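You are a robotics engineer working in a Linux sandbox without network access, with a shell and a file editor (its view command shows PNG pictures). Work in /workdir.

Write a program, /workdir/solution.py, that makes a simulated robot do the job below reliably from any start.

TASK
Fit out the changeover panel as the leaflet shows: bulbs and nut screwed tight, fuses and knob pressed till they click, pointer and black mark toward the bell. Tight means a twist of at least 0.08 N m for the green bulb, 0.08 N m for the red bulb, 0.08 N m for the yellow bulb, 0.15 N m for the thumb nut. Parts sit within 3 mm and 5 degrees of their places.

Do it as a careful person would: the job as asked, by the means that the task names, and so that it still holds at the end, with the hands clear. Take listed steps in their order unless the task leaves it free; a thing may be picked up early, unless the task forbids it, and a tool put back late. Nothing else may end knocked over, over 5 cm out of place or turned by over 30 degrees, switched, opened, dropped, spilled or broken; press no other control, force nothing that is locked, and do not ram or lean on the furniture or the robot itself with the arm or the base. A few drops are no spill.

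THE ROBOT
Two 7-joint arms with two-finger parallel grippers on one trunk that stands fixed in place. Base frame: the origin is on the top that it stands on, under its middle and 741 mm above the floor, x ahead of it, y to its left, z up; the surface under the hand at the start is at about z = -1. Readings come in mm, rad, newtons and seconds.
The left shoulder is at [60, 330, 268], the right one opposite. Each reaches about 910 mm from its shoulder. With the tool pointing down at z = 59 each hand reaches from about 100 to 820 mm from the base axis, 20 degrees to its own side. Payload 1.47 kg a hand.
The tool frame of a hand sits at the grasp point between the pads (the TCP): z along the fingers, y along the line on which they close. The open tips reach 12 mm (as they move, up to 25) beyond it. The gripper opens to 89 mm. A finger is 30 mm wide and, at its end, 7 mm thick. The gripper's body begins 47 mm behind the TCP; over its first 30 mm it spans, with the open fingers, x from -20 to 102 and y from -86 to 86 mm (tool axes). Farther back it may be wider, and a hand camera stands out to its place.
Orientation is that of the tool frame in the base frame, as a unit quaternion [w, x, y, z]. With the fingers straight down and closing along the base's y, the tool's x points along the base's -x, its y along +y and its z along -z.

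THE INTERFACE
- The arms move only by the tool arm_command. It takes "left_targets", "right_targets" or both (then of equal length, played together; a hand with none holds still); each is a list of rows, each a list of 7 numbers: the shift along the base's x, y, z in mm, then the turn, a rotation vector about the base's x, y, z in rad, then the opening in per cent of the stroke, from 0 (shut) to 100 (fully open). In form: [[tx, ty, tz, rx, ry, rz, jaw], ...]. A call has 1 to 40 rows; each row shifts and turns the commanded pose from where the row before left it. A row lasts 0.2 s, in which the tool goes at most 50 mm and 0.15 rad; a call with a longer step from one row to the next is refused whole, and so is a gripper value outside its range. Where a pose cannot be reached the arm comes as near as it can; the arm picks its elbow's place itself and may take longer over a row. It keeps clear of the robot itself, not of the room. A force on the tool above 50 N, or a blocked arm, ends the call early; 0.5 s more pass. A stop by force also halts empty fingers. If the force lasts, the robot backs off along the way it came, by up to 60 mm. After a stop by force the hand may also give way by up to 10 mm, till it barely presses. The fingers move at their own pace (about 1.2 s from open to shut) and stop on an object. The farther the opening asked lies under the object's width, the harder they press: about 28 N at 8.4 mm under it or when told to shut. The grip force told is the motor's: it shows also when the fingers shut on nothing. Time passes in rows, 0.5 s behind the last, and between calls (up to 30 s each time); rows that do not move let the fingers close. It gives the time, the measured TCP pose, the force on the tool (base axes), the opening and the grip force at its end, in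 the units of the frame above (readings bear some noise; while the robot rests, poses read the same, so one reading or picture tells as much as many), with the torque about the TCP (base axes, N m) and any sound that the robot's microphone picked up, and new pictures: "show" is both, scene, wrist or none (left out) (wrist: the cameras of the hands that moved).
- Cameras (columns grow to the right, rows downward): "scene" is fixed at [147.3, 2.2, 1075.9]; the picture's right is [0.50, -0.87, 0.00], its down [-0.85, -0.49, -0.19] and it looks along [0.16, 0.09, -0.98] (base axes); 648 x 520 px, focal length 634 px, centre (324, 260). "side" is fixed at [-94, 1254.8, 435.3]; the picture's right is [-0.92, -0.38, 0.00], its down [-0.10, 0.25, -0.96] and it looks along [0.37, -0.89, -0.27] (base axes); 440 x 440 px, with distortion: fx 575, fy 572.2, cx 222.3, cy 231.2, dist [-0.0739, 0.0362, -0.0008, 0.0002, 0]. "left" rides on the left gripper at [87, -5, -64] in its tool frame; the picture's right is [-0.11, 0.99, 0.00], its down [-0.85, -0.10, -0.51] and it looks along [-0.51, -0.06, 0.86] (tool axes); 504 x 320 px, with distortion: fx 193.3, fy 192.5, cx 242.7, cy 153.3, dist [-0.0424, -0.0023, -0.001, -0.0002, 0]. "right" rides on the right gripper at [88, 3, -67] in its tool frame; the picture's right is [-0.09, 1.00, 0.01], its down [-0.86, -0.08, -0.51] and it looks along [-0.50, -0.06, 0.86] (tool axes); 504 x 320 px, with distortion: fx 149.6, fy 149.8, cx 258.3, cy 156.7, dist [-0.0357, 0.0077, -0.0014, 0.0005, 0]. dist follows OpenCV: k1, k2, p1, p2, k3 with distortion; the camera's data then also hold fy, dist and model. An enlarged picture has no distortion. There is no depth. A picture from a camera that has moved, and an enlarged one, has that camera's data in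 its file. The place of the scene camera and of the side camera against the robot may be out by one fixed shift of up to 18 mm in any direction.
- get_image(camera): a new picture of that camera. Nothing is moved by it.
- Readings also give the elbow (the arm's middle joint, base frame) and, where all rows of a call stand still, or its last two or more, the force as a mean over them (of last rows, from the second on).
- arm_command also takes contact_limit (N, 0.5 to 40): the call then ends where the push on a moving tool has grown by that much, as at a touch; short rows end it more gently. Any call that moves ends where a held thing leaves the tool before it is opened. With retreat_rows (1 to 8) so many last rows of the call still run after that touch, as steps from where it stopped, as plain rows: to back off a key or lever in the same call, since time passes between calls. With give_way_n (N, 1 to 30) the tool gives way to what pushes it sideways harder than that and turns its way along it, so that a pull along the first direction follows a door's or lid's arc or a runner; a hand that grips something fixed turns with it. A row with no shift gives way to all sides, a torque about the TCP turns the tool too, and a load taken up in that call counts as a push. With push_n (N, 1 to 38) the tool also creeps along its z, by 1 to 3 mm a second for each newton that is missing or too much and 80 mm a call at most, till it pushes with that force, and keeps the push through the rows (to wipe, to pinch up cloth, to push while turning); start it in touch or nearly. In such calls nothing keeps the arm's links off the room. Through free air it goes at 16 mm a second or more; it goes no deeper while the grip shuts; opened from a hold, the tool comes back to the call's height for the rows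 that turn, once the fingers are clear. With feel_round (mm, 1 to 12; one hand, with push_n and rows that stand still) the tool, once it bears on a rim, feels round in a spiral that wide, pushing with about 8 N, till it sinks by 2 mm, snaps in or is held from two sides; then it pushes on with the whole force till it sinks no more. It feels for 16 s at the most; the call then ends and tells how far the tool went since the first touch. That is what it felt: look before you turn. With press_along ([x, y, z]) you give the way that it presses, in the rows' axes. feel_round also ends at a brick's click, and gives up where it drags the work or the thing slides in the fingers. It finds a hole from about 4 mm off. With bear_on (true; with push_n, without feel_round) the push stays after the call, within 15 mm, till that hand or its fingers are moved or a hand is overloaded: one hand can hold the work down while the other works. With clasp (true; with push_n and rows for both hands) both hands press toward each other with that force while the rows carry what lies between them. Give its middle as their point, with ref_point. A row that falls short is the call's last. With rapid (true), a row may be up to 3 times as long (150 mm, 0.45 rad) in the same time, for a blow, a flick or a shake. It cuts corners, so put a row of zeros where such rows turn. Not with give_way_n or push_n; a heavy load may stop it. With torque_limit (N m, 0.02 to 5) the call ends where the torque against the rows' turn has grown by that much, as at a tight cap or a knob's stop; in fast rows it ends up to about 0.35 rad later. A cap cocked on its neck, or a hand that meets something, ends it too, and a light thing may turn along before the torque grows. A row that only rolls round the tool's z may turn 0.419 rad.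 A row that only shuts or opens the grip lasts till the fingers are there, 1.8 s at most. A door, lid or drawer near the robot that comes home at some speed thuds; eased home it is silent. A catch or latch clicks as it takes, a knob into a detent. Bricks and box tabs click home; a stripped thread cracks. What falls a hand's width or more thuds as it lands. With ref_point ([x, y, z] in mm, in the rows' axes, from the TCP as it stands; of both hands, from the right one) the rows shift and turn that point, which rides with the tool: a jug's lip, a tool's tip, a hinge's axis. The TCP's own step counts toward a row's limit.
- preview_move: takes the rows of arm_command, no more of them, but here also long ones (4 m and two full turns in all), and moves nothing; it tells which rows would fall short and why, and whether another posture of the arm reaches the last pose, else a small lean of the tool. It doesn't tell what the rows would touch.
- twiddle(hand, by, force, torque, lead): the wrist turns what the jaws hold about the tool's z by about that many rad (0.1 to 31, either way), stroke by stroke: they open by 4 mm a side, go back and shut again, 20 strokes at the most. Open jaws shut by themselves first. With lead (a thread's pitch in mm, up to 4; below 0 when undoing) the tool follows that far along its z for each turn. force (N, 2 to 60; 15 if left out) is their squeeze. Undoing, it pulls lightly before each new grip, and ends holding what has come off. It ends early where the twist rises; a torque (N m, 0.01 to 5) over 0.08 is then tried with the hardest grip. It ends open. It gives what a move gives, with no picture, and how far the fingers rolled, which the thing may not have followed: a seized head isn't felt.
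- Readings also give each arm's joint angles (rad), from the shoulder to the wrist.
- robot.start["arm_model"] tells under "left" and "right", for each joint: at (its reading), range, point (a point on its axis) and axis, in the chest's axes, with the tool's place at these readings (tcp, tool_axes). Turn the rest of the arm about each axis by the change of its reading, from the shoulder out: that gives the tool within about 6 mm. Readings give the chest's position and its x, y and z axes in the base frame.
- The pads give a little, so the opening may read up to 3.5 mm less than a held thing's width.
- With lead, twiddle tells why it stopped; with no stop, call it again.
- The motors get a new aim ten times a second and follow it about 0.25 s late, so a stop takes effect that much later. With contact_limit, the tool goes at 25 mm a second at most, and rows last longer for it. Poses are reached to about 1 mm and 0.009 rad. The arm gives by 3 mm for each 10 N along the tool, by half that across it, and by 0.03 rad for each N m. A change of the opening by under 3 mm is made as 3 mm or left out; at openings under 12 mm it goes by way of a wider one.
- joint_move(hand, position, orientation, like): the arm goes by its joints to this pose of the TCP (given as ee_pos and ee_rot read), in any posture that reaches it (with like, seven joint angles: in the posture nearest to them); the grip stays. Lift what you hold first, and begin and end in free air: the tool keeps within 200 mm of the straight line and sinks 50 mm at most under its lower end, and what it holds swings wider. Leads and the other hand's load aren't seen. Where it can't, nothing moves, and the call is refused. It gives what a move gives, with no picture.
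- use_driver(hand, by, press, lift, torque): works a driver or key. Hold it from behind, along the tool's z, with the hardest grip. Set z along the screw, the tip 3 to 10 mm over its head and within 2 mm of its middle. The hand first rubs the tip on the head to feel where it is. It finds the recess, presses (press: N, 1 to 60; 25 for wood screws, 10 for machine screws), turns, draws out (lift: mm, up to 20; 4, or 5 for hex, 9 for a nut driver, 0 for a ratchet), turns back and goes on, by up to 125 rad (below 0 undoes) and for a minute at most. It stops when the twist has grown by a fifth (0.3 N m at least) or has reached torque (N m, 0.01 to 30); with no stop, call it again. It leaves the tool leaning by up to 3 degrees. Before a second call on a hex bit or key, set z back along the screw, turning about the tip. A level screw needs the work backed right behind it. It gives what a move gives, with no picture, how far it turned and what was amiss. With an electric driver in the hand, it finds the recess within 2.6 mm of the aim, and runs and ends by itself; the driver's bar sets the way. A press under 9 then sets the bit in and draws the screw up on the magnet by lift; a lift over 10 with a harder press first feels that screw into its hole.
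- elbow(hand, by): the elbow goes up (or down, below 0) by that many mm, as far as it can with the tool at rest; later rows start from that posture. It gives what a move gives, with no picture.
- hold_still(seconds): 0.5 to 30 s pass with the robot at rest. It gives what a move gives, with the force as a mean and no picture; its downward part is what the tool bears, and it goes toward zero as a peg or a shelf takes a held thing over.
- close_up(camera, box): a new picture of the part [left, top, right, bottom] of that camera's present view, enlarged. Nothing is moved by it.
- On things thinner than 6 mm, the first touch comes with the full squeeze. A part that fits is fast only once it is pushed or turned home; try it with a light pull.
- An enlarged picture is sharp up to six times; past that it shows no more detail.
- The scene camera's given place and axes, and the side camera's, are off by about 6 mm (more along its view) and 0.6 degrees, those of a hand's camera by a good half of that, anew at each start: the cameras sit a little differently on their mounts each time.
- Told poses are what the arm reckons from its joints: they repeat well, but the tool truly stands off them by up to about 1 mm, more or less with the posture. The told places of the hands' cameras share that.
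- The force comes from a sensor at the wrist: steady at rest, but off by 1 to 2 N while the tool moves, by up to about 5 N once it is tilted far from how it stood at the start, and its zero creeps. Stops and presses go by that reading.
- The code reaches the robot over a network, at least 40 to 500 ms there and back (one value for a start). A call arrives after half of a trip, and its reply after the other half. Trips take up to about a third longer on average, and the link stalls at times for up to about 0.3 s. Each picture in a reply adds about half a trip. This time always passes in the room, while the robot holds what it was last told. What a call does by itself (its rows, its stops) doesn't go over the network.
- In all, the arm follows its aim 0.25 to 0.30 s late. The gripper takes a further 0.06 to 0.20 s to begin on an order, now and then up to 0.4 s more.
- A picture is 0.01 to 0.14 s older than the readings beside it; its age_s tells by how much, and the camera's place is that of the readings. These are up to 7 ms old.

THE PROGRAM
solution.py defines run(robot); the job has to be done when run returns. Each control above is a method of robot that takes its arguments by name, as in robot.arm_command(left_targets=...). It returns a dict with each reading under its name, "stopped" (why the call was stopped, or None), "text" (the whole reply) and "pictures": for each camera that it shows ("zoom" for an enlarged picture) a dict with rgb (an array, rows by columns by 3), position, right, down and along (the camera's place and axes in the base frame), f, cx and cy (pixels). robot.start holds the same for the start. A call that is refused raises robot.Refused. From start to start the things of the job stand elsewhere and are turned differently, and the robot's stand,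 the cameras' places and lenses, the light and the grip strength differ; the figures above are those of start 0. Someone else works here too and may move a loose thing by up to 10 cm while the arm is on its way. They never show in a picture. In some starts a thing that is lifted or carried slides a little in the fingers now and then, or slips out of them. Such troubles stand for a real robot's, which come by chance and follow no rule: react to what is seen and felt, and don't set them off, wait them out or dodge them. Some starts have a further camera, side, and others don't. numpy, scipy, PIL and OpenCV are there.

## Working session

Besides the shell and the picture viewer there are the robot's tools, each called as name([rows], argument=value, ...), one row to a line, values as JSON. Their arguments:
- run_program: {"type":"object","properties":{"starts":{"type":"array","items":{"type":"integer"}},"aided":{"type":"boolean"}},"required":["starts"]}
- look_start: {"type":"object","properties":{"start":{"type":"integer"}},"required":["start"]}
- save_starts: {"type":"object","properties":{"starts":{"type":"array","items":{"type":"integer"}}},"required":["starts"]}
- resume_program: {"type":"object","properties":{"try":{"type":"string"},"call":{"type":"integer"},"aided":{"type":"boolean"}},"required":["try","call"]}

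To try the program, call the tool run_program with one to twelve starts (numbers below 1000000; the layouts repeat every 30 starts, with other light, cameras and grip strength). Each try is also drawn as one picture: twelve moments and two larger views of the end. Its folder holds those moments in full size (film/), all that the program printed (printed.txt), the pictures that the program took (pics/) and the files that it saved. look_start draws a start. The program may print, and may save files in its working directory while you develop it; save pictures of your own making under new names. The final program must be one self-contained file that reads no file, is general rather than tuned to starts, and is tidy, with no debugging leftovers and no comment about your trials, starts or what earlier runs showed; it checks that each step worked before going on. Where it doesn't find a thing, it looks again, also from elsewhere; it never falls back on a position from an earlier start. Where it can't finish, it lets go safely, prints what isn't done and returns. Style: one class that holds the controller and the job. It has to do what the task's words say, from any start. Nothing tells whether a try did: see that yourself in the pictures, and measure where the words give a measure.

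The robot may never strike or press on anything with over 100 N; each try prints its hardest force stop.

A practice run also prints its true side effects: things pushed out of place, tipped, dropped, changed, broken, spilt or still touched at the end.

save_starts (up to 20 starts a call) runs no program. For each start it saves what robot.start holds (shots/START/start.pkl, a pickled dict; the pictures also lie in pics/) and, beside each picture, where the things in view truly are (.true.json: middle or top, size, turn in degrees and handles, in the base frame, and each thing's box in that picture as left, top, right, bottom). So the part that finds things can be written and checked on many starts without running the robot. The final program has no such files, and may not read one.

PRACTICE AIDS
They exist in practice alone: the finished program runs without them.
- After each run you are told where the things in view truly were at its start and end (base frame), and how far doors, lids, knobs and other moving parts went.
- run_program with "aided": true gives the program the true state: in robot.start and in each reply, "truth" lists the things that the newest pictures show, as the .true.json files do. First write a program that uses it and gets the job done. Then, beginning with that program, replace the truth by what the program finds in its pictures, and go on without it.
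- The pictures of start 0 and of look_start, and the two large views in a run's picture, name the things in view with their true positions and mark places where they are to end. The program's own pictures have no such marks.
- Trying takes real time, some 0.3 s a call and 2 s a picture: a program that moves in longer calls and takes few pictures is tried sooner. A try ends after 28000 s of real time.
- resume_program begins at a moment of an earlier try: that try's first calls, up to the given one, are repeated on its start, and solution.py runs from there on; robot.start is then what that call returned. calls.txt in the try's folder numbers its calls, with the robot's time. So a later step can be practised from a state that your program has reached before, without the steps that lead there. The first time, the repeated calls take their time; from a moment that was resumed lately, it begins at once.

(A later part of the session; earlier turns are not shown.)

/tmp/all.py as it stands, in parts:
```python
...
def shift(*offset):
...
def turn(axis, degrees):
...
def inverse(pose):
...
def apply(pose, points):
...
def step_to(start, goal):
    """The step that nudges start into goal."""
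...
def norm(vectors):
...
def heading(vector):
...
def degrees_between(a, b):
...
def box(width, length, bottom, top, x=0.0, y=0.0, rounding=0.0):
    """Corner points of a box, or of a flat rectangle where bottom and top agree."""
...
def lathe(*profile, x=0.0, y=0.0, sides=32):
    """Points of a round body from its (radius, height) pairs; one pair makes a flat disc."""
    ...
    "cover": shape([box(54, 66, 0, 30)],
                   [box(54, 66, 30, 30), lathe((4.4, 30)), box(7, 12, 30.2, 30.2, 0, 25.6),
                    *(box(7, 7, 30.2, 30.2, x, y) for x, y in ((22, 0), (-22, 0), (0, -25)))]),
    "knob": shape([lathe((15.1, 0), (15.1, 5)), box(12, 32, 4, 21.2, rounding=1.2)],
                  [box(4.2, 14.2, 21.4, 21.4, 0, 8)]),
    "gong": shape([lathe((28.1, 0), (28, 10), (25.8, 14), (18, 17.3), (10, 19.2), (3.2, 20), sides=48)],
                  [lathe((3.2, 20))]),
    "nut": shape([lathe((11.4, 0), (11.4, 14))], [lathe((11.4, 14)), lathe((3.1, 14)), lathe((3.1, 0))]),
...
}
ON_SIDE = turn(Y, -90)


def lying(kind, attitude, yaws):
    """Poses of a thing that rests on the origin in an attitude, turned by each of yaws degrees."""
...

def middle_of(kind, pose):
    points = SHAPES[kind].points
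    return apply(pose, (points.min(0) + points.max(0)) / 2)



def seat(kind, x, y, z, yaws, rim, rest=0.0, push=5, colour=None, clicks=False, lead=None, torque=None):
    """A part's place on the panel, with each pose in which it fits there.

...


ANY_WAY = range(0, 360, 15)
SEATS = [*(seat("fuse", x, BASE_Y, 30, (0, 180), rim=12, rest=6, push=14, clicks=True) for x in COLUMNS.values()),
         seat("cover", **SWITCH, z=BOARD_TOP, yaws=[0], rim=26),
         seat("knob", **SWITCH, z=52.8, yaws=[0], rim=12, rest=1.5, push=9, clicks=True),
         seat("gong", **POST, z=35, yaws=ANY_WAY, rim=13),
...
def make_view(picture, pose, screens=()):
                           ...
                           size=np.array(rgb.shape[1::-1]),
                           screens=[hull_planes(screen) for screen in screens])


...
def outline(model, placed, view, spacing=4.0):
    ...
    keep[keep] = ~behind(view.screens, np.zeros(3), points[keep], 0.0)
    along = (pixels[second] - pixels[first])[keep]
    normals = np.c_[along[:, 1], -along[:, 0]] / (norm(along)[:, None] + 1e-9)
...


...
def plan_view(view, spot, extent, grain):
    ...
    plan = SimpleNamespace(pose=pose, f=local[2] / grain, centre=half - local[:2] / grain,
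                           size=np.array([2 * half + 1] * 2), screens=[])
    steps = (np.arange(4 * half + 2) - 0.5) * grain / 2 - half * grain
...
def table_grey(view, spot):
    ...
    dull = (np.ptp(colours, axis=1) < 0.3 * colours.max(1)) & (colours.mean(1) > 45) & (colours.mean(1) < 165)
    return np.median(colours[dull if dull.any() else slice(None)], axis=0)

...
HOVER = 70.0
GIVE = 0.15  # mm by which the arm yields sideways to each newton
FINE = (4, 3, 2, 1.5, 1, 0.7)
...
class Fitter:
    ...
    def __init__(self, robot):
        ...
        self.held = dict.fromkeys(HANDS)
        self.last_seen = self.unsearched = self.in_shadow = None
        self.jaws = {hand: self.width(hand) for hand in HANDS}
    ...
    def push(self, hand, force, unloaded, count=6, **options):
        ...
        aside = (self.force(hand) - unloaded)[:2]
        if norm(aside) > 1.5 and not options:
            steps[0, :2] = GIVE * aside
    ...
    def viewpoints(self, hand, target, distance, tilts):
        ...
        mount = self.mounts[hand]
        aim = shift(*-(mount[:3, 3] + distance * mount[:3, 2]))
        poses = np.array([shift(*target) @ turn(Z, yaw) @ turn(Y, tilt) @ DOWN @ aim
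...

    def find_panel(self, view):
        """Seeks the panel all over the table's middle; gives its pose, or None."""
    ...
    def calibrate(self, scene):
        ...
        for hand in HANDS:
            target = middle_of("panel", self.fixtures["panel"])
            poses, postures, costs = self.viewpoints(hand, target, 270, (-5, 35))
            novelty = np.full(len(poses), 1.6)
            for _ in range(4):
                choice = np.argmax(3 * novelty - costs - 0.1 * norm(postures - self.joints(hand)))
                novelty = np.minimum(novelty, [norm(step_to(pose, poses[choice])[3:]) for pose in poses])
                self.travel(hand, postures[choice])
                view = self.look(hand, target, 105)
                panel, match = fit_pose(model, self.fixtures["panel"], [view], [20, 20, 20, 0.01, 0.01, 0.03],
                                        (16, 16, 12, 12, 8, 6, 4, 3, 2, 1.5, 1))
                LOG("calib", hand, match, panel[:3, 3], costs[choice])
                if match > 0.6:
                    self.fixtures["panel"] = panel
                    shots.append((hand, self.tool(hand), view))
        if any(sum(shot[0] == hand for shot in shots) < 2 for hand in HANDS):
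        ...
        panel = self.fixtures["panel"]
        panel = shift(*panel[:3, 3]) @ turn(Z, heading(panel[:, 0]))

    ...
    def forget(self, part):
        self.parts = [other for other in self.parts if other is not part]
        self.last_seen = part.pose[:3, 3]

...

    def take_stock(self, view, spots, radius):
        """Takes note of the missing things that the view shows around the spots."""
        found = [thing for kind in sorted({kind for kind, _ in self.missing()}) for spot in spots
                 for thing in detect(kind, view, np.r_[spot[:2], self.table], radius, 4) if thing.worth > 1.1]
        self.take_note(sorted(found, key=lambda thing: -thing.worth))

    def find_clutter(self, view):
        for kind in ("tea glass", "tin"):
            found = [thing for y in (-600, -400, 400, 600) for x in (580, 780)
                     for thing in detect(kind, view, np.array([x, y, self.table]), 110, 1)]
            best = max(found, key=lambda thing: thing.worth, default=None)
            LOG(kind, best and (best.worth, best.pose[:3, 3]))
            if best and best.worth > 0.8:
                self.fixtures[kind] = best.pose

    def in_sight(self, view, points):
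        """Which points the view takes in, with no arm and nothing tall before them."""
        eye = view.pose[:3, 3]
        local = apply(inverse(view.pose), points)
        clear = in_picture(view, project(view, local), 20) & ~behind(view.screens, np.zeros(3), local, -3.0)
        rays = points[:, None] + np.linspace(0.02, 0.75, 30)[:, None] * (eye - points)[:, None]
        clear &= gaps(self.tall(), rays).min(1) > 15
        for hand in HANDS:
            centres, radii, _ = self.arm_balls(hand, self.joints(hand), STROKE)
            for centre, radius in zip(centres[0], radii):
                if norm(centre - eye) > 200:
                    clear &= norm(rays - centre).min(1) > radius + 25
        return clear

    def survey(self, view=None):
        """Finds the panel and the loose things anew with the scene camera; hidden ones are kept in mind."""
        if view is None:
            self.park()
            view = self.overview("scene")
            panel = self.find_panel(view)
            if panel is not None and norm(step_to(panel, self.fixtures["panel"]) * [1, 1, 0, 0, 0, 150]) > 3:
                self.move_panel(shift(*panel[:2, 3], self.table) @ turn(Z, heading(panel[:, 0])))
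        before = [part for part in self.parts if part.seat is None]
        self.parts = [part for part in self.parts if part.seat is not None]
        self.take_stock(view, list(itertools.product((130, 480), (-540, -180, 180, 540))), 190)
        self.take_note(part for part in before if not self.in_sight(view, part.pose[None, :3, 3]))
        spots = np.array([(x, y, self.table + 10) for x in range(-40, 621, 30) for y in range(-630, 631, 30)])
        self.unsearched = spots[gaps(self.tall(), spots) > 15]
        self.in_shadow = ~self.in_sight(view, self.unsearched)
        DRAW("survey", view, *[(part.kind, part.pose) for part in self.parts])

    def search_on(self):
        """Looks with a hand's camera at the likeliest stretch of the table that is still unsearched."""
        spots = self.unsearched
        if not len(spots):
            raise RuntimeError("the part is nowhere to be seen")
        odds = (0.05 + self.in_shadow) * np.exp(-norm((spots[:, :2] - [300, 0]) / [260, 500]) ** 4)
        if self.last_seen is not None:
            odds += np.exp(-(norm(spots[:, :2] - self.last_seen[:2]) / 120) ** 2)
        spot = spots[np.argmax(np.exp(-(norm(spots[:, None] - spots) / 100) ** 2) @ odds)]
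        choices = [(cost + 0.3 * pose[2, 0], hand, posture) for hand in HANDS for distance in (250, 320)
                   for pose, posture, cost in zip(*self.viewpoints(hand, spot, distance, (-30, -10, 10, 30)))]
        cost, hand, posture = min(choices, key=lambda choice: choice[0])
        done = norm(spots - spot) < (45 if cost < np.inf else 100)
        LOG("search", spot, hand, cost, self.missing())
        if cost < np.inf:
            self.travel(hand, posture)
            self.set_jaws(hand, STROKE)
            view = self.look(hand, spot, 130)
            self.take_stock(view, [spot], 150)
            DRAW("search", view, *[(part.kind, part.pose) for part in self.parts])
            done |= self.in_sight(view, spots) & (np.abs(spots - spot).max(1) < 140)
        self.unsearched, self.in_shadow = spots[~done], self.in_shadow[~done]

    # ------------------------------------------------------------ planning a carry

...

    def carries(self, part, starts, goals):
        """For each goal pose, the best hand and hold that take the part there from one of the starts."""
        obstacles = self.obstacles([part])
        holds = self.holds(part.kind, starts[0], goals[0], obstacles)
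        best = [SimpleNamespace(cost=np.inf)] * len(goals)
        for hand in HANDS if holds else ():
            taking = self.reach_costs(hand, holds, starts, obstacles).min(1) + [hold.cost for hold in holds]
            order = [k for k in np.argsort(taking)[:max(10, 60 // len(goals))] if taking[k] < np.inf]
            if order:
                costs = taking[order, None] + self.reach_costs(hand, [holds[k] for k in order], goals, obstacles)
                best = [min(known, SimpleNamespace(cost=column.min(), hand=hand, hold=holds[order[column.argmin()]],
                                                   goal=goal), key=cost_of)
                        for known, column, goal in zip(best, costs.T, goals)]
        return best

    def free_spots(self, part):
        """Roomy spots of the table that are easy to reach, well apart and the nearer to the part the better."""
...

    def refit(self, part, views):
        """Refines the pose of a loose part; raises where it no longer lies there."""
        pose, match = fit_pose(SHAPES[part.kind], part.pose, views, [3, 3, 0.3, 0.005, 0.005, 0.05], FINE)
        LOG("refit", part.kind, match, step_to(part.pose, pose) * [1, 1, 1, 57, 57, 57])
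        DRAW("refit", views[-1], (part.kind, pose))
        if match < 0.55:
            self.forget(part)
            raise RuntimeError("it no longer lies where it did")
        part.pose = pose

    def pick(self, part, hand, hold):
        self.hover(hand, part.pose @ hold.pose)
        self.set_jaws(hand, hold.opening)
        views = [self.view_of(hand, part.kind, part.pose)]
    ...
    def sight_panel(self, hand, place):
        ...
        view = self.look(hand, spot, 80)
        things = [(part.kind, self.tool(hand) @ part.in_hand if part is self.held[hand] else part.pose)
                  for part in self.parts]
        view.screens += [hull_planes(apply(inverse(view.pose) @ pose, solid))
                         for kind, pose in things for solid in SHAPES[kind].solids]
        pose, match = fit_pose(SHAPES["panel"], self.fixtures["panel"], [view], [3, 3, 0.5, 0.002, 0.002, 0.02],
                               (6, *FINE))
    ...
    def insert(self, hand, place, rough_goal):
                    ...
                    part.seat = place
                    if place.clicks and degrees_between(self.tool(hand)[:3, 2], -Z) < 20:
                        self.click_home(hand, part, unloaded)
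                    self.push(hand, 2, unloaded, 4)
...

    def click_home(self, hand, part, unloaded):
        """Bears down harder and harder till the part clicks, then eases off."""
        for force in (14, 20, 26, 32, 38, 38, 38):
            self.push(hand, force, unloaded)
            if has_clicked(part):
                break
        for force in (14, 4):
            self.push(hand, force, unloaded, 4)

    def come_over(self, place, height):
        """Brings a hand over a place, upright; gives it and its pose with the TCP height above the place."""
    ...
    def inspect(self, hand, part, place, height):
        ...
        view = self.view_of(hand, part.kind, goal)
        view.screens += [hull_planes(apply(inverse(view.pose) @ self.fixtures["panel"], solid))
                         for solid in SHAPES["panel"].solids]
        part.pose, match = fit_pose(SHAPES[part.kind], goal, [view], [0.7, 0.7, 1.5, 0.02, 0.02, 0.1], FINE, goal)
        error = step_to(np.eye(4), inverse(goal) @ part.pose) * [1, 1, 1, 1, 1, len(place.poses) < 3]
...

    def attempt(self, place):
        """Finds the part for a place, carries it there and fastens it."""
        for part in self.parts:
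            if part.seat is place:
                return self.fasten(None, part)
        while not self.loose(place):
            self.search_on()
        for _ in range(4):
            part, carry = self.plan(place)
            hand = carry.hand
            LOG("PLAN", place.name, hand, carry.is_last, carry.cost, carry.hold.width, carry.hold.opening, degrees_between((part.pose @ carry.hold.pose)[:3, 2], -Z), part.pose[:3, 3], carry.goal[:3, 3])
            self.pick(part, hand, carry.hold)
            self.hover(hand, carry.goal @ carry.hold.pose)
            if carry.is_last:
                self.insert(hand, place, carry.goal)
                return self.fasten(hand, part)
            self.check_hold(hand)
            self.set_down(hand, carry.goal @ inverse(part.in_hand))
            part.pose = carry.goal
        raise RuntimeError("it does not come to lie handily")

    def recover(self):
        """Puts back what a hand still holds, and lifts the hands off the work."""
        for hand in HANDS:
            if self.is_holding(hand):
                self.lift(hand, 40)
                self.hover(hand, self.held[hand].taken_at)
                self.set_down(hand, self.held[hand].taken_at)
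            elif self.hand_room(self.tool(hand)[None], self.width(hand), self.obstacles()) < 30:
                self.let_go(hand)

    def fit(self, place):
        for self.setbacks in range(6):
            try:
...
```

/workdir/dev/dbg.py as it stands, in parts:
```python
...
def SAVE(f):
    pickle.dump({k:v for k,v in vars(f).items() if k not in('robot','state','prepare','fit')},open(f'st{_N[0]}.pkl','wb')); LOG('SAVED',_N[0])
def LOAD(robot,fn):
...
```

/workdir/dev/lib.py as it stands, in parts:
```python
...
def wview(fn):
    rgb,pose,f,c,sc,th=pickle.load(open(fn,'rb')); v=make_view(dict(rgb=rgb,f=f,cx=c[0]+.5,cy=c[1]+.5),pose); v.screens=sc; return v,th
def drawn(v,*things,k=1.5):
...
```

View /tmp/a.png

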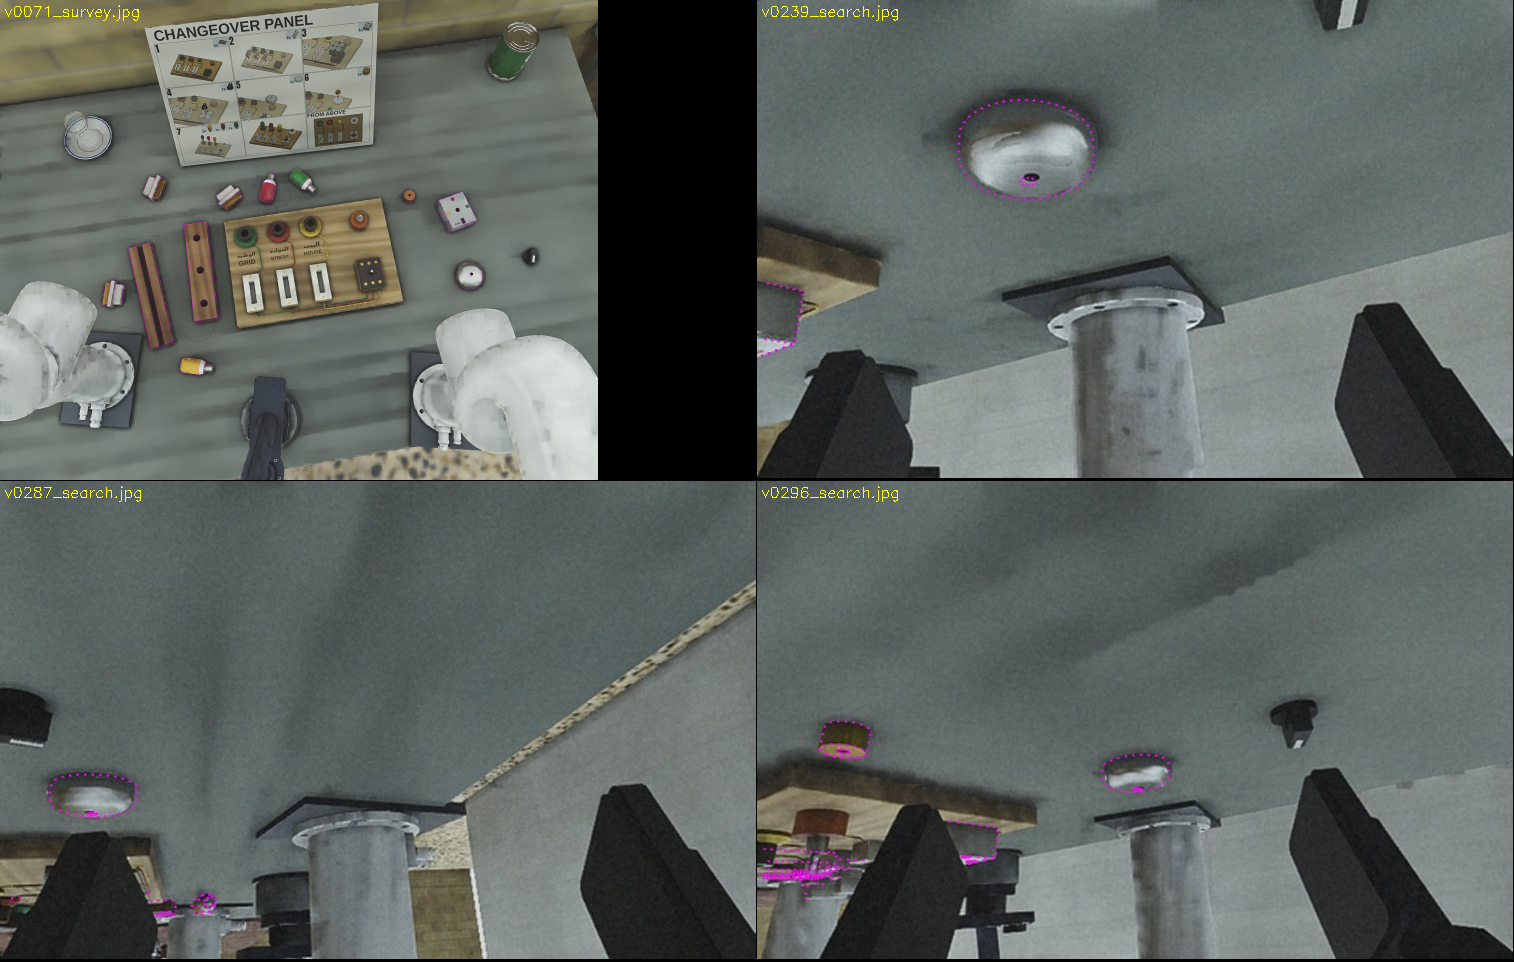

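```bash
cd /workdir && cat > /tmp/an.py <<'EOF'
exec(open('dev/lib.py').read())
ims=[]
for fn in ['019_start4/w0188_refit','019_start4/w0191_refit','019_start4/w0233_refit','019_start4/w0236_refit','019_start4/w0244_hold','019_start4/w0256_inspect']:
    v,th=wview(f'runs/{fn}.pkl'); v.rgb=255*(v.rgb/255)**0.5; ims.append(drawn(v,*th,k=1))
montage(ims,3,'/tmp/a.png')
v,th=wview('runs/019_start7/w0071_survey.pkl')
for sc,p in search(SHAPES['knob'],stances('knob'),v,np.array([348,-509,-6.8]),20): print(sc,p[:3,3],heading(p[:,0]))
for t in detect('knob',v,np.array([348,-509,-6.8]),20): print(t.worth,t.pose[:3,3],heading(t.pose[:,0]),tint_match('knob',None,t.pose,v,table_grey(v,t.pose[:3,3])),fit_pose(SHAPES['knob'],t.pose,[v],[1]*3+[.01]*3,(1,))[1])
EOF
python3 /tmp/an.py
```

```text
0.49814516 [ 346.5 -507.5   -6.8] 90.0
1.3329591751098633 [ 347.29 -508.4    -6.78] 80.77527304716729 1.0 0.83696406351466
0.2006450891494751 [ 347.41 -508.53   -6.79] -97.91330024499285 0.0 0.7053964152477276
```

View /tmp/a.png

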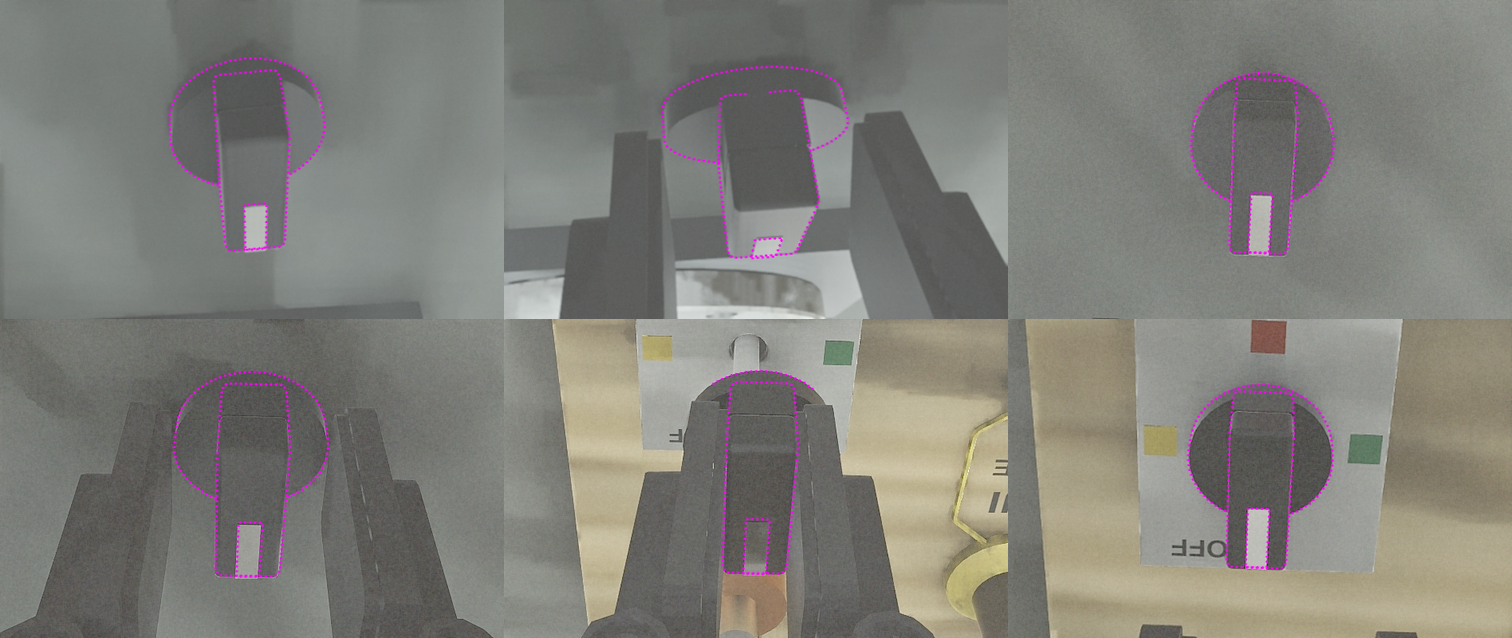

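```bash
cd /workdir && cat > /tmp/an.py <<'EOF'
exec(open('dev/lib.py').read())
ims=[]
for s,pt in ((5,(332,256)),(8,None),(16,None)):
    f=world(s); p=shot(s)['pictures']['scene']; v=make_view(p,camera_pose(p))
    b=[middle_of(q.kind,q.pose) for q in f.parts if 'block' in q.kind]; c=pixels_of(v,np.mean(b,0)).astype(int)
    im=cv2.resize(cv2.getRectSubPix(p['rgb'],(200,200),tuple(map(float,c))),None,fx=2.5,fy=2.5,interpolation=cv2.INTER_CUBIC); ims.append(im)
    for q in f.parts:
        if 'block' not in q.kind:
            g=gaps(f.obstacles([q]),apply(q.pose,SHAPES[q.kind].points)).min()
            if g<12: print(s,q.kind,middle_of(q.kind,q.pose),g)
montage(ims,3,'/tmp/a.png')
EOF
python3 /tmp/an.py
```

```text
5 bulb [352.  279.    4.1] -10.654814646905663
5 bulb [222.  366.    4.1] -8.11235684069959
8 bulb [135.  213.    8.1] 7.759544332491201
8 bulb [295.   88.    8.1] 2.2691012108278095
16 fuse [309.97 144.13   5.81] 0.5910280191716879
```

View /tmp/a.png

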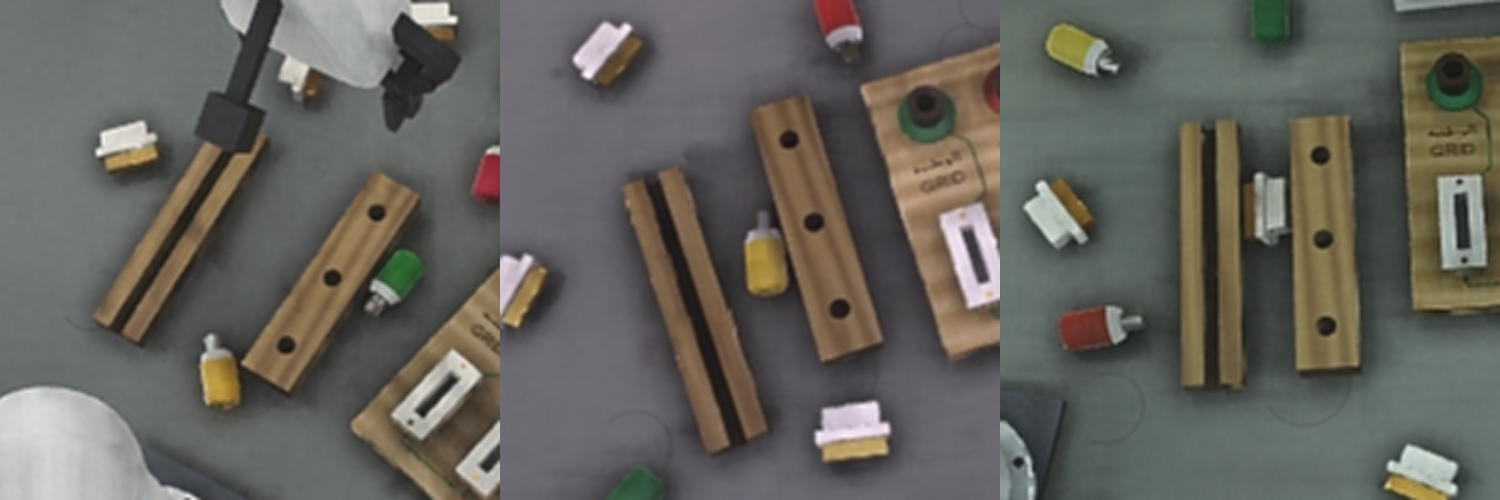

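```bash
cd /workdir && python3 - <<'EOF'
exec(open('/workdir/dev/ed.py').read())
A,K,V,M,L,G,W=['src/'+n+'.py' for n in 'a_head b_kit c_vision e_motion f_look g_plan h_work'.split()]
redef(A,'shape','''
def shape(solids, marks=(), hidden=(), is_black=False):
    """A model made of convex solids, flat marks on them, and solids that only hide things."""
    pieces = [*solids, *marks]
    ends = np.cumsum([len(piece) for piece in pieces])
    return SimpleNamespace(points=np.vstack(pieces), spans=list(zip([0, *ends], ends)),
                           solids=[*solids, *hidden], is_black=is_black,
                           hulls=[hull_planes(solid) for solid in (*solids, *hidden)])
''')
sub(K,"[box(4.2, 14.2, 21.4, 21.4, 0, 8)]),","[box(4.2, 14.2, 21.4, 21.4, 0, 8)], is_black=True),")
sub(K,"[box(54, 66, 30, 30), lathe((4.4, 30)),","[box(54, 66, 0, 0), box(54, 66, 30, 30), lathe((4.4, 30)),")
sub(K,"[lathe((3.2, 20))]),","[lathe((28.1, 0), sides=48), lathe((3.2, 20))]),")
sub(V,'''    along = (pixels[second]''','''    if model.is_black:
        dark = keep & (piece < len(model.solids))
        keep[dark] = ~(behind(model.hulls, back[:3, 3], apply(back, 1.5 * points[dark]), 0.3)
                       | behind(view.screens[:view.own_screens], np.zeros(3), 1.5 * points[dark], 0.0))
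    along = (pixels[second]''')
sub(V,"screens=[hull_planes(screen) for screen in screens])","screens=[hull_planes(screen) for screen in screens], own_screens=len(screens))")
sub(V,"screens=[])","screens=[], own_screens=0)")
sub(K,'''def middle_of(kind, pose):
    points = SHAPES[kind].points
    return apply(pose, (points.min(0) + points.max(0)) / 2)

''','''def any_stances(kind):
    """Poses, some 15 degrees apart, for every way in which a part may have come to rest."""
    poses = []
    for tilt in range(0, 91 if kind == "nut" else 181, 15):
        count = 1 if kind in ROUND else max(1, 2 * round(5 * np.sin(np.radians(tilt)) + 0.3))
        for roll in np.arange(count) * 180 / count:
            poses += lying(kind, turn(Y, -tilt) @ turn(Z, roll), range(0, 360, 10))
    return np.array(poses)


def middle_of(kind, pose):
    points = SHAPES[kind].points
    return apply(pose, (points.min(0) + points.max(0)) / 2)


def tilt_of(pose):
    return degrees_between(pose[:3, 2], Z)


def plainest(kind, pose):
    """Of the poses in which a symmetrical part looks the same, the one whose x and z point up the most."""
    yaws = range(360) if kind in ROUND else (0, 180) if kind == "fuse" else (0,)
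    if kind == "nut" and pose[2, 2] < 0:
        pose = pose @ shift(*2 * middle_of(kind, np.eye(4))) @ turn(X, 180)
    return max((pose @ turn(Z, yaw) for yaw in yaws), key=lambda twin: twin[2, 0])
''')
sub(K,'ON_SIDE = turn(Y, -90)\n','ON_SIDE = turn(Y, -90)\nROUND = ("gong", "nut", "bulb")\nMARKED = ("cover", "knob")\n')
redef(V,'search','''
def score_maps(model, stances, view, spot, radius, grain):
    """How well a model matches in each stance, at each point of a grid within radius of spot."""
    points = carried(np.array(stances), model.points)
    height = points[..., 2].max(1).mean() / 2
    middle = np.array(spot, float) + height * Z
    lean = norm((middle - view.pose[:3, 3])[:2]) / max(view.pose[2, 3] - middle[2], 1)
    size = 1.15 * norm(points[..., :2]).max() + min(lean, 3) * height + 5 * grain
    plan = plan_view(view, middle, radius + size, grain)
    room = int(radius / grain)
    scores = []
    for stance in stances:
        edges = outline(model, inverse(plan.pose) @ shift(*spot) @ stance, plan, spacing=1.0)
        doubled = (edges.normals[:, 0] + 1j * edges.normals[:, 1]) ** 2 / max(len(edges.pixels), 1)
        stencil = np.zeros((*(plan.size - 2 * room), 2), np.float32)
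        column, row = np.clip(np.rint(edges.pixels).astype(int) - room, 0, len(stencil) - 1).T
        np.add.at(stencil, (row, column), np.c_[doubled.real, doubled.imag])
        scores.append(cv2.matchTemplate(plan.field, stencil, cv2.TM_CCORR))
    return np.array(scores)


def peaks_of(scores, stances, spot, grain, count):
    """The best (score, pose) in score maps, each at a place of its own."""
    best = scores.max(0)
    room = len(best) // 2
    peaks = np.argwhere(best == ndimage.maximum_filter(best, 15))
    peaks = peaks[np.argsort(-best[tuple(peaks.T)])[:count]]
    return [(best[row, column], shift(*(spot + grain * np.array([room - column, row - room, 0])))
             @ stances[scores[:, row, column].argmax()]) for row, column in peaks]


def search(model, stances, view, spot, radius, grain, count=1):
    """The likeliest (score, pose) of a model within radius of spot, lying in one of the stances."""
    return peaks_of(score_maps(model, stances, view, spot, radius, grain), stances, spot, grain, count)
''')
sub(V,"    return np.median(colours[dull if dull.any() else slice(None)], axis=0)","    return np.median(colours[dull], axis=0) if dull.sum() > 10 else np.full(3, 85.0)")
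redef(V,'detect','''
def new_part(kind, colour, pose, worth):
    return SimpleNamespace(kind=kind, colour=colour, pose=pose, worth=worth, seat=None, is_examined=False)


def either_way(kind, pose):
    """The pose, and the half turn from it where only the part's marks tell the two apart."""
    return [pose, pose @ turn(Z, 180)] if kind in MARKED else [pose]


def detect(kind, view, spot, radius, count, obstacles=()):
    """What looks like the thing, lying flat within radius of spot and outside the obstacles."""
    found = []
    for score, guess in search(SHAPES[kind], stances(kind), view, spot, radius, 2.5 if "block" in kind else 1.5, count):
        middle = middle_of(kind, guess)
        if score < 0.22 or gaps(obstacles, middle) < 2:
            continue
        grey = table_grey(view, np.r_[middle[:2], spot[2]])
        for start in either_way(kind, guess):
            pose, match = fit_pose(SHAPES[kind], start, [view], [3, 3, 0.5, 0.01, 0.01, 0.15], (3, 2, 1.5, 1, 1))
            found += [new_part(kind, colour, pose, match + score + tint_match(kind, colour, pose, view, grey) - 1)
                      for colour in (COLUMNS if kind == "bulb" else (None,))]
    return found


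def locate(kind, colour, views, spots, obstacles):
    """The likeliest pose of a part that rests anyhow on one of the spots, from views taken all round."""
    model, guesses = SHAPES[kind], []
    for spot in spots:
        poses = any_stances(kind)
        scores = score_maps(model, poses, views[0], spot, 36, 2.0)
        kept = np.argsort(-scores.max((1, 2)))[:500]
        scores = scores[kept] + sum(score_maps(model, poses[kept], view, spot, 36, 2.0) for view in views[1:])
        guesses += [peak for one, pose in zip(scores, poses[kept]) for peak in peaks_of(one[None], [pose], spot, 2.0, 2)]
    tried, found = [], []
    for _, guess in sorted(guesses, key=lambda peak: -peak[0])[:600]:
        points = apply(guess, model.points)
        if (len(tried) == 16 or any(norm(points[:, None] - other).min(1).mean() < 4 for other in tried)
                or gaps(obstacles, points.mean(0)) < 0):
            continue
        tried.append(points)
        rough, _ = fit_pose(model, guess, views, [8, 8, 8, 0.2, 0.2, 0.2], (6, 5, 4, 3, 2))
        for start in either_way(kind, rough):
            pose, match = fit_pose(model, start, views, [3, 3, 3, 0.1, 0.1, 0.1], (2, 1.5, 1, 0.7))
            tint = np.mean([tint_match(kind, colour, pose, view, table_grey(view, spots[0])) for view in views])
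            overlap = max(0, -2 - gaps(obstacles, apply(pose, model.points)).min())
            found.append(new_part(kind, colour, plainest(kind, pose), match + 0.4 * (tint - 1) - 0.02 * overlap))
    LOG("located", [(round(p.worth, 2), round(tilt_of(p.pose))) for p in sorted(found, key=lambda p: -p.worth)[:8]])
    return max(found, key=worth_of, default=None)


def worth_of(part):
    return part.worth
''')
# motion
redef(M,'travel','''
    def swing(self, hand, start, goal, splits=3):
        """Makes one move by the joints; where the robot refuses it whole, in halves."""
        pose = tool_poses(self.arms[hand], goal)[0]
        quaternion = np.roll(Rotation.from_matrix(pose[:3, :3]).as_quat(), 1)
        try:
            self.record(hand, self.robot.joint_move(hand=hand, position=pose[:3, 3].tolist(),
                                                    orientation=quaternion.tolist(), like=goal.tolist()), pose)
        except self.robot.Refused:
            if not splits:
                raise
            self.swing(hand, start, (start + goal) / 2, splits - 1)
            self.swing(hand, (start + goal) / 2, goal, splits - 1)
        if self.state["stopped"]:
            raise RuntimeError(self.state["stopped"])

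    def travel(self, hand, goal):
        """Goes by the joints to a posture, after the other arm has made way, and comes to rest there."""
        if goal is not PARKED:
            self.travel(HANDS[hand == "left"], PARKED)
        if np.abs(self.joints(hand) - goal).max() < (0.2 if goal is PARKED else 0.002):
            return
        for posture in self.route(hand, goal):
            self.swing(hand, self.joints(hand), posture)
        self.rows(hand, np.zeros((1, 6)))
''')
# looking
sub(L,"aim = shift(*-(mount[:3, 3] + distance * mount[:3, 2]))","aim = shift(*-apply(mount, [0, -0.15 * distance, distance]))")
sub(L,'''    def find_panel(''','''    def views_around(self, hand, target, distance, margin, count):
        """Views of a target from a hand's camera, each from the side that differs most from those before."""
        poses, postures, costs = self.viewpoints(hand, target, distance, (-10, 15, 45))
        novelty = 1.6 - np.abs(poses[:, 2, 0] - 0.3)
        views = []
        self.set_jaws(hand, STROKE)
        for _ in range(min(count, np.isfinite(costs).sum())):
            choice = np.argmax(3 * novelty - costs - 0.1 * norm(postures - self.joints(hand)))
            eyes = (poses @ self.mounts[hand])[:, :3, 3]
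            turns = np.array([norm(step_to(pose, poses[choice])[3:]) for pose in poses])
            change = np.minimum(turns, 1.6) / 2 + norm(eyes - eyes[choice]) / distance
            novelty = np.minimum(novelty, change) if views else change
            self.travel(hand, postures[choice])
            views.append(self.look(hand, target, margin))
        return views

    def screen_off(self, view, things):
        """Tells a view which things, each a kind and a pose, may stand in its way."""
        view.screens += [hull_planes(apply(inverse(view.pose) @ pose, solid))
                         for kind, pose in things for solid in SHAPES[kind].solids]

    def find_panel(''')
sub(L,'''            target = middle_of("panel", self.fixtures["panel"])
            poses, postures, costs = self.viewpoints(hand, target, 270, (-5, 35))
            novelty = np.full(len(poses), 1.6)
            for _ in range(4):
                choice = np.argmax(3 * novelty - costs - 0.1 * norm(postures - self.joints(hand)))
                novelty = np.minimum(novelty, [norm(step_to(pose, poses[choice])[3:]) for pose in poses])
                self.travel(hand, postures[choice])
                view = self.look(hand, target, 105)
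''','''            for view in self.views_around(hand, middle_of("panel", self.fixtures["panel"]), 270, 105, 4):
''')
sub(L,'panel[:3, 3], costs[choice])','panel[:3, 3])')
sub(L,"shots.append((hand, self.tool(hand), view))","shots.append((hand, view.pose @ inverse(self.mounts[hand]), view))")
# tracking
sub(G,"self.last_seen = part.pose[:3, 3]","self.last_seen = middle_of(part.kind, part.pose)")
redef(G,'take_stock','''
    def take_stock(self, view, spots, radius):
        """Takes note of the missing things that the view shows around the spots; gives the doubtful ones."""
        for count in (3, 12):
            found = [thing for kind in sorted({kind for kind, _ in self.missing()}) for spot in spots
                     for thing in detect(kind, view, np.r_[spot[:2], self.table], radius, count, self.obstacles())]
            found.sort(key=worth_of, reverse=True)
            self.take_note(thing for thing in found if thing.worth > 1.1)
        return [thing for thing in found if 0.6 < thing.worth <= 1.1]

    def changes(self, view):
        """Spots where the scene differs from how it first looked, and no known part accounts for that."""
        kernel = np.ones((7, 7), np.uint8)
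        excess = np.maximum(view.tone - cv2.dilate(self.backdrop.tone, kernel),
                            cv2.erode(self.backdrop.tone, kernel) - view.tone)
        changed = (excess.max(2) > 0.1).astype(np.float32)
        for kind, pose in self.backdrop.things + [(part.kind, part.pose) for part in self.parts]:
            if kind in GRIPS:
                ring = cv2.convexHull(pixels_of(view, apply(pose, SHAPES[kind].points)).astype(np.int32))
                cv2.fillConvexPoly(changed, ring, 0)
                cv2.polylines(changed, [ring], True, 0, 16)
        spots = np.stack(np.meshgrid(np.arange(-60, 760, 5), np.arange(-760, 760, 5), self.table + 20), -1)[:, :, 0]
        weight = sample(cv2.GaussianBlur(changed, (0, 0), 12), pixels_of(view, spots))
        peaks = (weight == ndimage.maximum_filter(weight, 15)) & (weight > 0.12)
        spots, weight = spots[peaks], weight[peaks]
        if self.last_seen is not None:
            weight /= 1 + (norm((spots - self.last_seen)[:, :2]) / 200) ** 2
        return [spot for spot in spots[np.argsort(-weight)[:20]] if self.in_sight(view, spot[None])]
''')
redef(G,'survey','''
    def survey(self, view=None):
        """Finds the panel and the loose things anew with the scene camera; hidden ones are kept in mind."""
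        if view is None:
            self.park()
            view = self.overview("scene")
            panel = self.find_panel(view)
            if panel is not None and norm(step_to(panel, self.fixtures["panel"]) * [1, 1, 0, 0, 0, 150]) > 3:
                self.move_panel(shift(*panel[:2, 3], self.table) @ turn(Z, heading(panel[:, 0])))
        before = [part for part in self.parts if part.seat is None]
        self.parts = [part for part in self.parts if part.seat is not None]
        self.take_note(part for part in before
                       if fit_pose(SHAPES[part.kind], part.pose, [view], [2, 2, 0, 0, 0, 0], (3, 2, 1))[1] > 0.72)
        self.doubtful = self.take_stock(view, list(itertools.product((130, 480), (-540, -180, 180, 540))), 190)
        self.take_note(part for part in before if not self.in_sight(view, part.pose[None, :3, 3]))
        spots = np.array([(x, y, self.table + 10) for x in range(-40, 621, 30) for y in range(-630, 631, 30)])
        self.unsearched = spots[gaps(self.tall(), spots) > 15]
        self.in_shadow = ~self.in_sight(view, self.unsearched)
        view.things = [(part.kind, part.pose) for part in self.parts]
        self.backdrop = self.backdrop or view
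        self.leads = self.changes(view)[:3]
        LOG("leads", np.array(self.leads).round().tolist(), self.missing())
        DRAW("survey", view, *[(part.kind, part.pose) for part in self.parts])

    def examine(self, place, spot):
        """Looks at a spot from three sides, and takes note of the place's part if it lies there in any way."""
        obstacles = self.obstacles()
        ground = np.r_[spot[:2], self.table]
        floors = [ground] + [ground + BOARD_TOP * Z] * int(gaps(obstacles, ground + 15 * Z) < 30)
        target = floors[-1] + 10 * Z
        hand = max(HANDS, key=lambda hand: np.exp(-self.viewpoints(hand, target, 210, (-10, 15, 45))[2]).sum())
        views = self.views_around(hand, target, 210, 55, 3)
        for view in views:
            self.screen_off(view, [("panel", self.fixtures["panel"]), *((part.kind, part.pose) for part in self.parts)])
        part = locate(place.kind, place.colour, views, floors, obstacles) if views else None
        [DRAW(f"examine{k}", view, *[(part.kind, part.pose)] * bool(part)) for k, view in enumerate(views) if part]
        if part is not None and part.worth > 0.55:
            part.is_examined = True
            self.take_note([part])

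    def seek(self, place):
        """Seeks a place's part with the hands' cameras: where the scene camera hints at it, then all over."""
        hints = [middle_of(part.kind, part.pose) for part in self.doubtful
                 if (part.kind, part.colour) == (place.kind, place.colour)]
        spots = self.leads + hints[:2] + [self.last_seen] * (self.last_seen is not None)
        for k, spot in enumerate(spots):
            if not self.loose(place) and all(norm((spot - other)[:2]) > 20 for other in spots[:k]):
                LOG("examine", spot)
                self.examine(place, spot)
        for _ in range(12):
            if not self.loose(place) and len(self.unsearched):
                self.search_on(place)
        if not self.loose(place):
            raise RuntimeError("it is nowhere to be seen")
''')
sub(G,'''    def search_on(self):''','''    def search_on(self, place):''')
sub(G,'''        if not len(spots):
            raise RuntimeError("the part is nowhere to be seen")
''','')
sub(G,"(cost + 0.3 * pose[2, 0], hand, posture)","(cost + abs(pose[2, 0] - 0.35), hand, posture)")
sub(G,"(-30, -10, 10, 30)","(-20, 0, 20, 45)")
sub(G,'''            self.take_stock(view, [spot], 150)
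''','''            hints = [part for part in self.take_stock(view, [spot], 150)
                     if (part.kind, part.colour) == (place.kind, place.colour)]
''')
sub(G,'''            done |= self.in_sight(view, spots) & (np.abs(spots - spot).max(1) < 140)
''','''            done |= self.in_sight(view, spots) & (np.abs(spots - spot).max(1) < 140)
            if hints and not self.loose(place):
                self.examine(place, middle_of(place.kind, hints[0].pose))
''')
sub(M,"self.last_seen = self.unsearched = self.in_shadow = None","self.last_seen = self.backdrop = self.unsearched = self.in_shadow = None\n        self.leads, self.doubtful = [], []")
sub(G,"key=lambda thing: thing.worth, default=None","key=worth_of, default=None")
redef(G,'plan','''
    def staging(self, part, goals):
        """The best carry of a part to a free spot of the table, from where it is easily taken to a goal."""
        stops = np.array([shift(*spot) @ pose for spot in self.free_spots(part)
                          for pose in lying(part.kind, stances(part.kind)[0], range(0, 360, 30))])
        firsts = self.carries(part, part.pose[None], stops)
        for first, second in zip(firsts, self.carries(part, goals[::1 + len(goals) // 20], stops)):
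            first.cost = 0.5 * first.cost + second.cost + 0.7 + norm((first.goal - part.pose)[:3, 3]) / 600
        return min(firsts, key=cost_of)

    def tipping(self, part):
        """The carry that leaves a fallen part leaning least, so that it comes to rest more upright."""
        for tilt in (20, 45, 90):
            stops = [np.array([shift(*spot) @ pose for spot in self.free_spots(part)[:3]
                               for pose in lying(part.kind, turn(axis, tilt), range(0, 360, 30))])
                     for axis in (X, Y, -X, -Y)]
            best = min((carry for goals in stops for carry in self.carries(part, part.pose[None], goals)), key=cost_of)
            if best.cost < np.inf:
                break
        return best

    def plan(self, place):
        """The next carry for a place: of a part right there, or first to a handier pose on the table."""
        goals = self.fixtures["panel"] @ place.poses
        parts = self.loose(place)
        best = min((carry for part in parts for carry in self.carries(part, part.pose[None], goals)), key=cost_of)
        best.is_last = True
        if place.kind in MARKED and tilt_of(best.part.pose) > 45:
            best.cost = np.inf
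        if best.cost > (3.5 if place.kind == "fuse" else 2.5):
            best = min([best, *(self.staging(part, goals) for part in parts)], key=cost_of)
        if best.cost == np.inf:
            best = self.tipping(parts[0])
        if best.cost == np.inf:
            raise RuntimeError("no hand can take it where it lies")
        return best
''')
redef(G,'carries','''
    def carries(self, part, starts, goals):
        """For each goal pose, the best hand and hold that take the part there from one of the starts."""
        obstacles = self.obstacles([part])
        holds = self.holds(part.kind, starts[0], goals[0], obstacles)
        best = [SimpleNamespace(part=part, goal=goal, cost=np.inf, is_last=False) for goal in goals]
        for hand in HANDS if holds else ():
            taking = self.reach_costs(hand, holds, starts, obstacles).min(1) + [hold.cost for hold in holds]
            order = [k for k in np.argsort(taking)[:max(10, 60 // len(goals))] if taking[k] < np.inf]
            if order:
                costs = taking[order, None] + self.reach_costs(hand, [holds[k] for k in order], goals, obstacles)
                for carry, column in zip(best, costs.T):
                    if column.min() < carry.cost:
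                        carry.cost, carry.hand, carry.hold = column.min(), hand, holds[order[column.argmin()]]
        return best
''')
# work
redef(W,'refit','''
    def refit(self, part, views):
        """Refines the pose of a loose part; raises where it does not lie as it was thought to."""
        model = SHAPES[part.kind]
        pose, match = fit_pose(model, part.pose, views, [3, 3, 0.3, 0.005, 0.005, 0.05], FINE)
        askew, better = fit_pose(model, pose, views, [3, 3, 2, 0.2, 0.2, 0.1], (3, 3, *FINE[1:]))
        LOG("refit", part.kind, match, step_to(part.pose, pose) * [1, 1, 1, 57, 57, 57], better, degrees_between(askew[2, :3], pose[2, :3]))
        DRAW("refit", views[-1], (part.kind, pose))
        if match < 0.5 or better > match + 0.1:
            self.forget(part)
            raise RuntimeError("it does not lie as it was thought to")
        part.pose = pose
''')
sub(W,'''        things = [(part.kind, self.tool(hand) @ part.in_hand if part is self.held[hand] else part.pose)
                  for part in self.parts]
        view.screens += [hull_planes(apply(inverse(view.pose) @ pose, solid))
                         for kind, pose in things for solid in SHAPES[kind].solids]
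''','''        self.screen_off(view, [(part.kind, self.tool(hand) @ part.in_hand if part is self.held[hand] else part.pose)
                               for part in self.parts])
''')
sub(W,'''        view.screens += [hull_planes(apply(inverse(view.pose) @ self.fixtures["panel"], solid))
                         for solid in SHAPES["panel"].solids]
''','''        self.screen_off(view, [("panel", self.fixtures["panel"])])
''')
sub(W,"if place.clicks and degrees_between(self.tool(hand)[:3, 2], -Z) < 20:","if place.clicks:")
redef(W,'click_home','''
    def click_home(self, hand, part, unloaded):
        """Bears down a little harder each time till the part clicks, then eases off."""
        for force in range(14, part.seat.clicks + 2 * min(self.setbacks, 2) + 1, 2):
            if has_clicked(part):
                break
            self.push(hand, force, unloaded, 5)
        for force in (*range(force - 8, 4, -6), 4):
            self.push(hand, force, unloaded, 3)
''')
sub(K,"clicks=False","clicks=0"); sub(K,"push=14, clicks=True","push=12, clicks=24"); sub(K,"push=9, clicks=True","push=9, clicks=34")
sub(M,"GIVE = 0.15","GIVE = 0.3"); sub(M,"if norm(aside) > 1.5 and","if norm(aside) > 1 and")
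redef(W,'attempt','''
    def attempt(self, place):
        """Finds the part for a place, carries it there and fastens it."""
        for part in self.parts:
            if part.seat is place:
                return self.fasten(None, part)
        for _ in range(8):
            self.seek(place)
            carry = self.plan(place)
            part, hand = carry.part, carry.hand
            LOG("PLAN", place.name, hand, carry.is_last, carry.cost, carry.hold.width, carry.hold.opening, degrees_between((part.pose @ carry.hold.pose)[:3, 2], -Z), part.pose[:3, 3], tilt_of(part.pose), carry.goal[:3, 3], tilt_of(carry.goal))
            if self.setbacks and not part.is_examined:
                self.examine_anew(place, part)
                continue
            self.pick(part, hand, carry.hold)
            self.hover(hand, carry.goal @ carry.hold.pose)
            if carry.is_last:
                self.insert(hand, place, carry.goal)
                return self.fasten(hand, part)
            self.check_hold(hand)
            self.set_down(hand, carry.goal @ inverse(part.in_hand))
            part.pose = carry.goal
            if degrees_between(part.pose[2, :3], stances(part.kind)[0][2, :3]) > 5:
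                self.examine_anew(place, part)
        raise RuntimeError("it does not come to lie handily")

    def examine_anew(self, place, part):
        self.forget(part)
        self.examine(place, self.last_seen)
''')
sub(W,'''        for self.setbacks in range(6):''','''        self.last_seen = None
        for self.setbacks in range(6):''')
EOF
sed -i 's/v.screens=sc; return/v.screens=sc; v.own_screens=min(5,len(sc)); return/' dev/lib.py
sed -i "s/if k not in('robot','state','prepare','fit')}/if k not in('robot','state','prepare','fit','backdrop')}/" dev/dbg.py
cat > /tmp/an.py <<'EOF'
exec(open('dev/lib.py').read())
for run in ('019_start0','019_start7'):
    n=sorted(int(re.findall(r'st(\d+)\.pkl',s)[0]) for s in glob.glob(f'runs/{run}/st*.pkl')); ws=sorted(glob.glob(f'runs/{run}/w*survey.pkl')); print(n,ws)
    k=int(ws[1].split('/w')[1][:4]); f=saved(run,max(a for a in n if a<k))
    v,th=wview(ws[0]); v.things=th; f.backdrop=v
    if run[-1]=='0': f.forget(f.loose(SEATS[6])[0]); f.last_seen=None
    t=time.time(); f.survey(wview(ws[1])[0]); print(time.time()-t,[(p.kind,p.worth,p.pose[:3,3]) for p in f.doubtful])
EOF
timeout 500 python3 /tmp/an.py
```

```text
[43, 89, 136, 162, 184, 298, 320, 347, 518, 689, 848, 1019] ['runs/019_start0/w0043_survey.pkl', 'runs/019_start0/w0347_survey.pkl', 'runs/019_start0/w0518_survey.pkl', 'runs/019_start0/w0689_survey.pkl', 'runs/019_start0/w0848_survey.pkl', 'runs/019_start0/w1019_survey.pkl']
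found bulb yellow 1.6938915252685547 [468.92 227.23  12.54]
found bulb block None 1.6557946 [274.69 309.36  10.29]
found bulb red 1.577115774154663 [457.16 123.59  12.57]
found grooved block None 1.3028398 [240.65 381.55   7.72]
found bulb green 1.136718988418579 [170.95 484.78  12.54]Traceback (most recent call last):
  File "/tmp/an.py", line 7, in <module>
    t=time.time(); f.survey(wview(ws[1])[0]); print(time.time()-t,[(p.kind,p.worth,p.pose[:3,3]) for p in f.doubtful])
                   ~~~~~~~~^^^^^^^^^^^^^^^^^
  File "/tmp/all.py", line 1223, in survey
    self.leads = self.changes(view)[:3]
                 ~~~~~~~~~~~~^^^^^^
  File "/tmp/all.py", line 1168, in changes
    for kind, pose in self.backdrop.things + [(part.kind, part.pose) for part in self.parts]:
                      ~~~~~~~~~~~~~~~~~~~~~^~~~~~~~~~~~~~~~~~~~~~~~~~~~~~~~~~~~~~~~~~~~~~~~~
TypeError: can only concatenate tuple (not "list") to tuple
```

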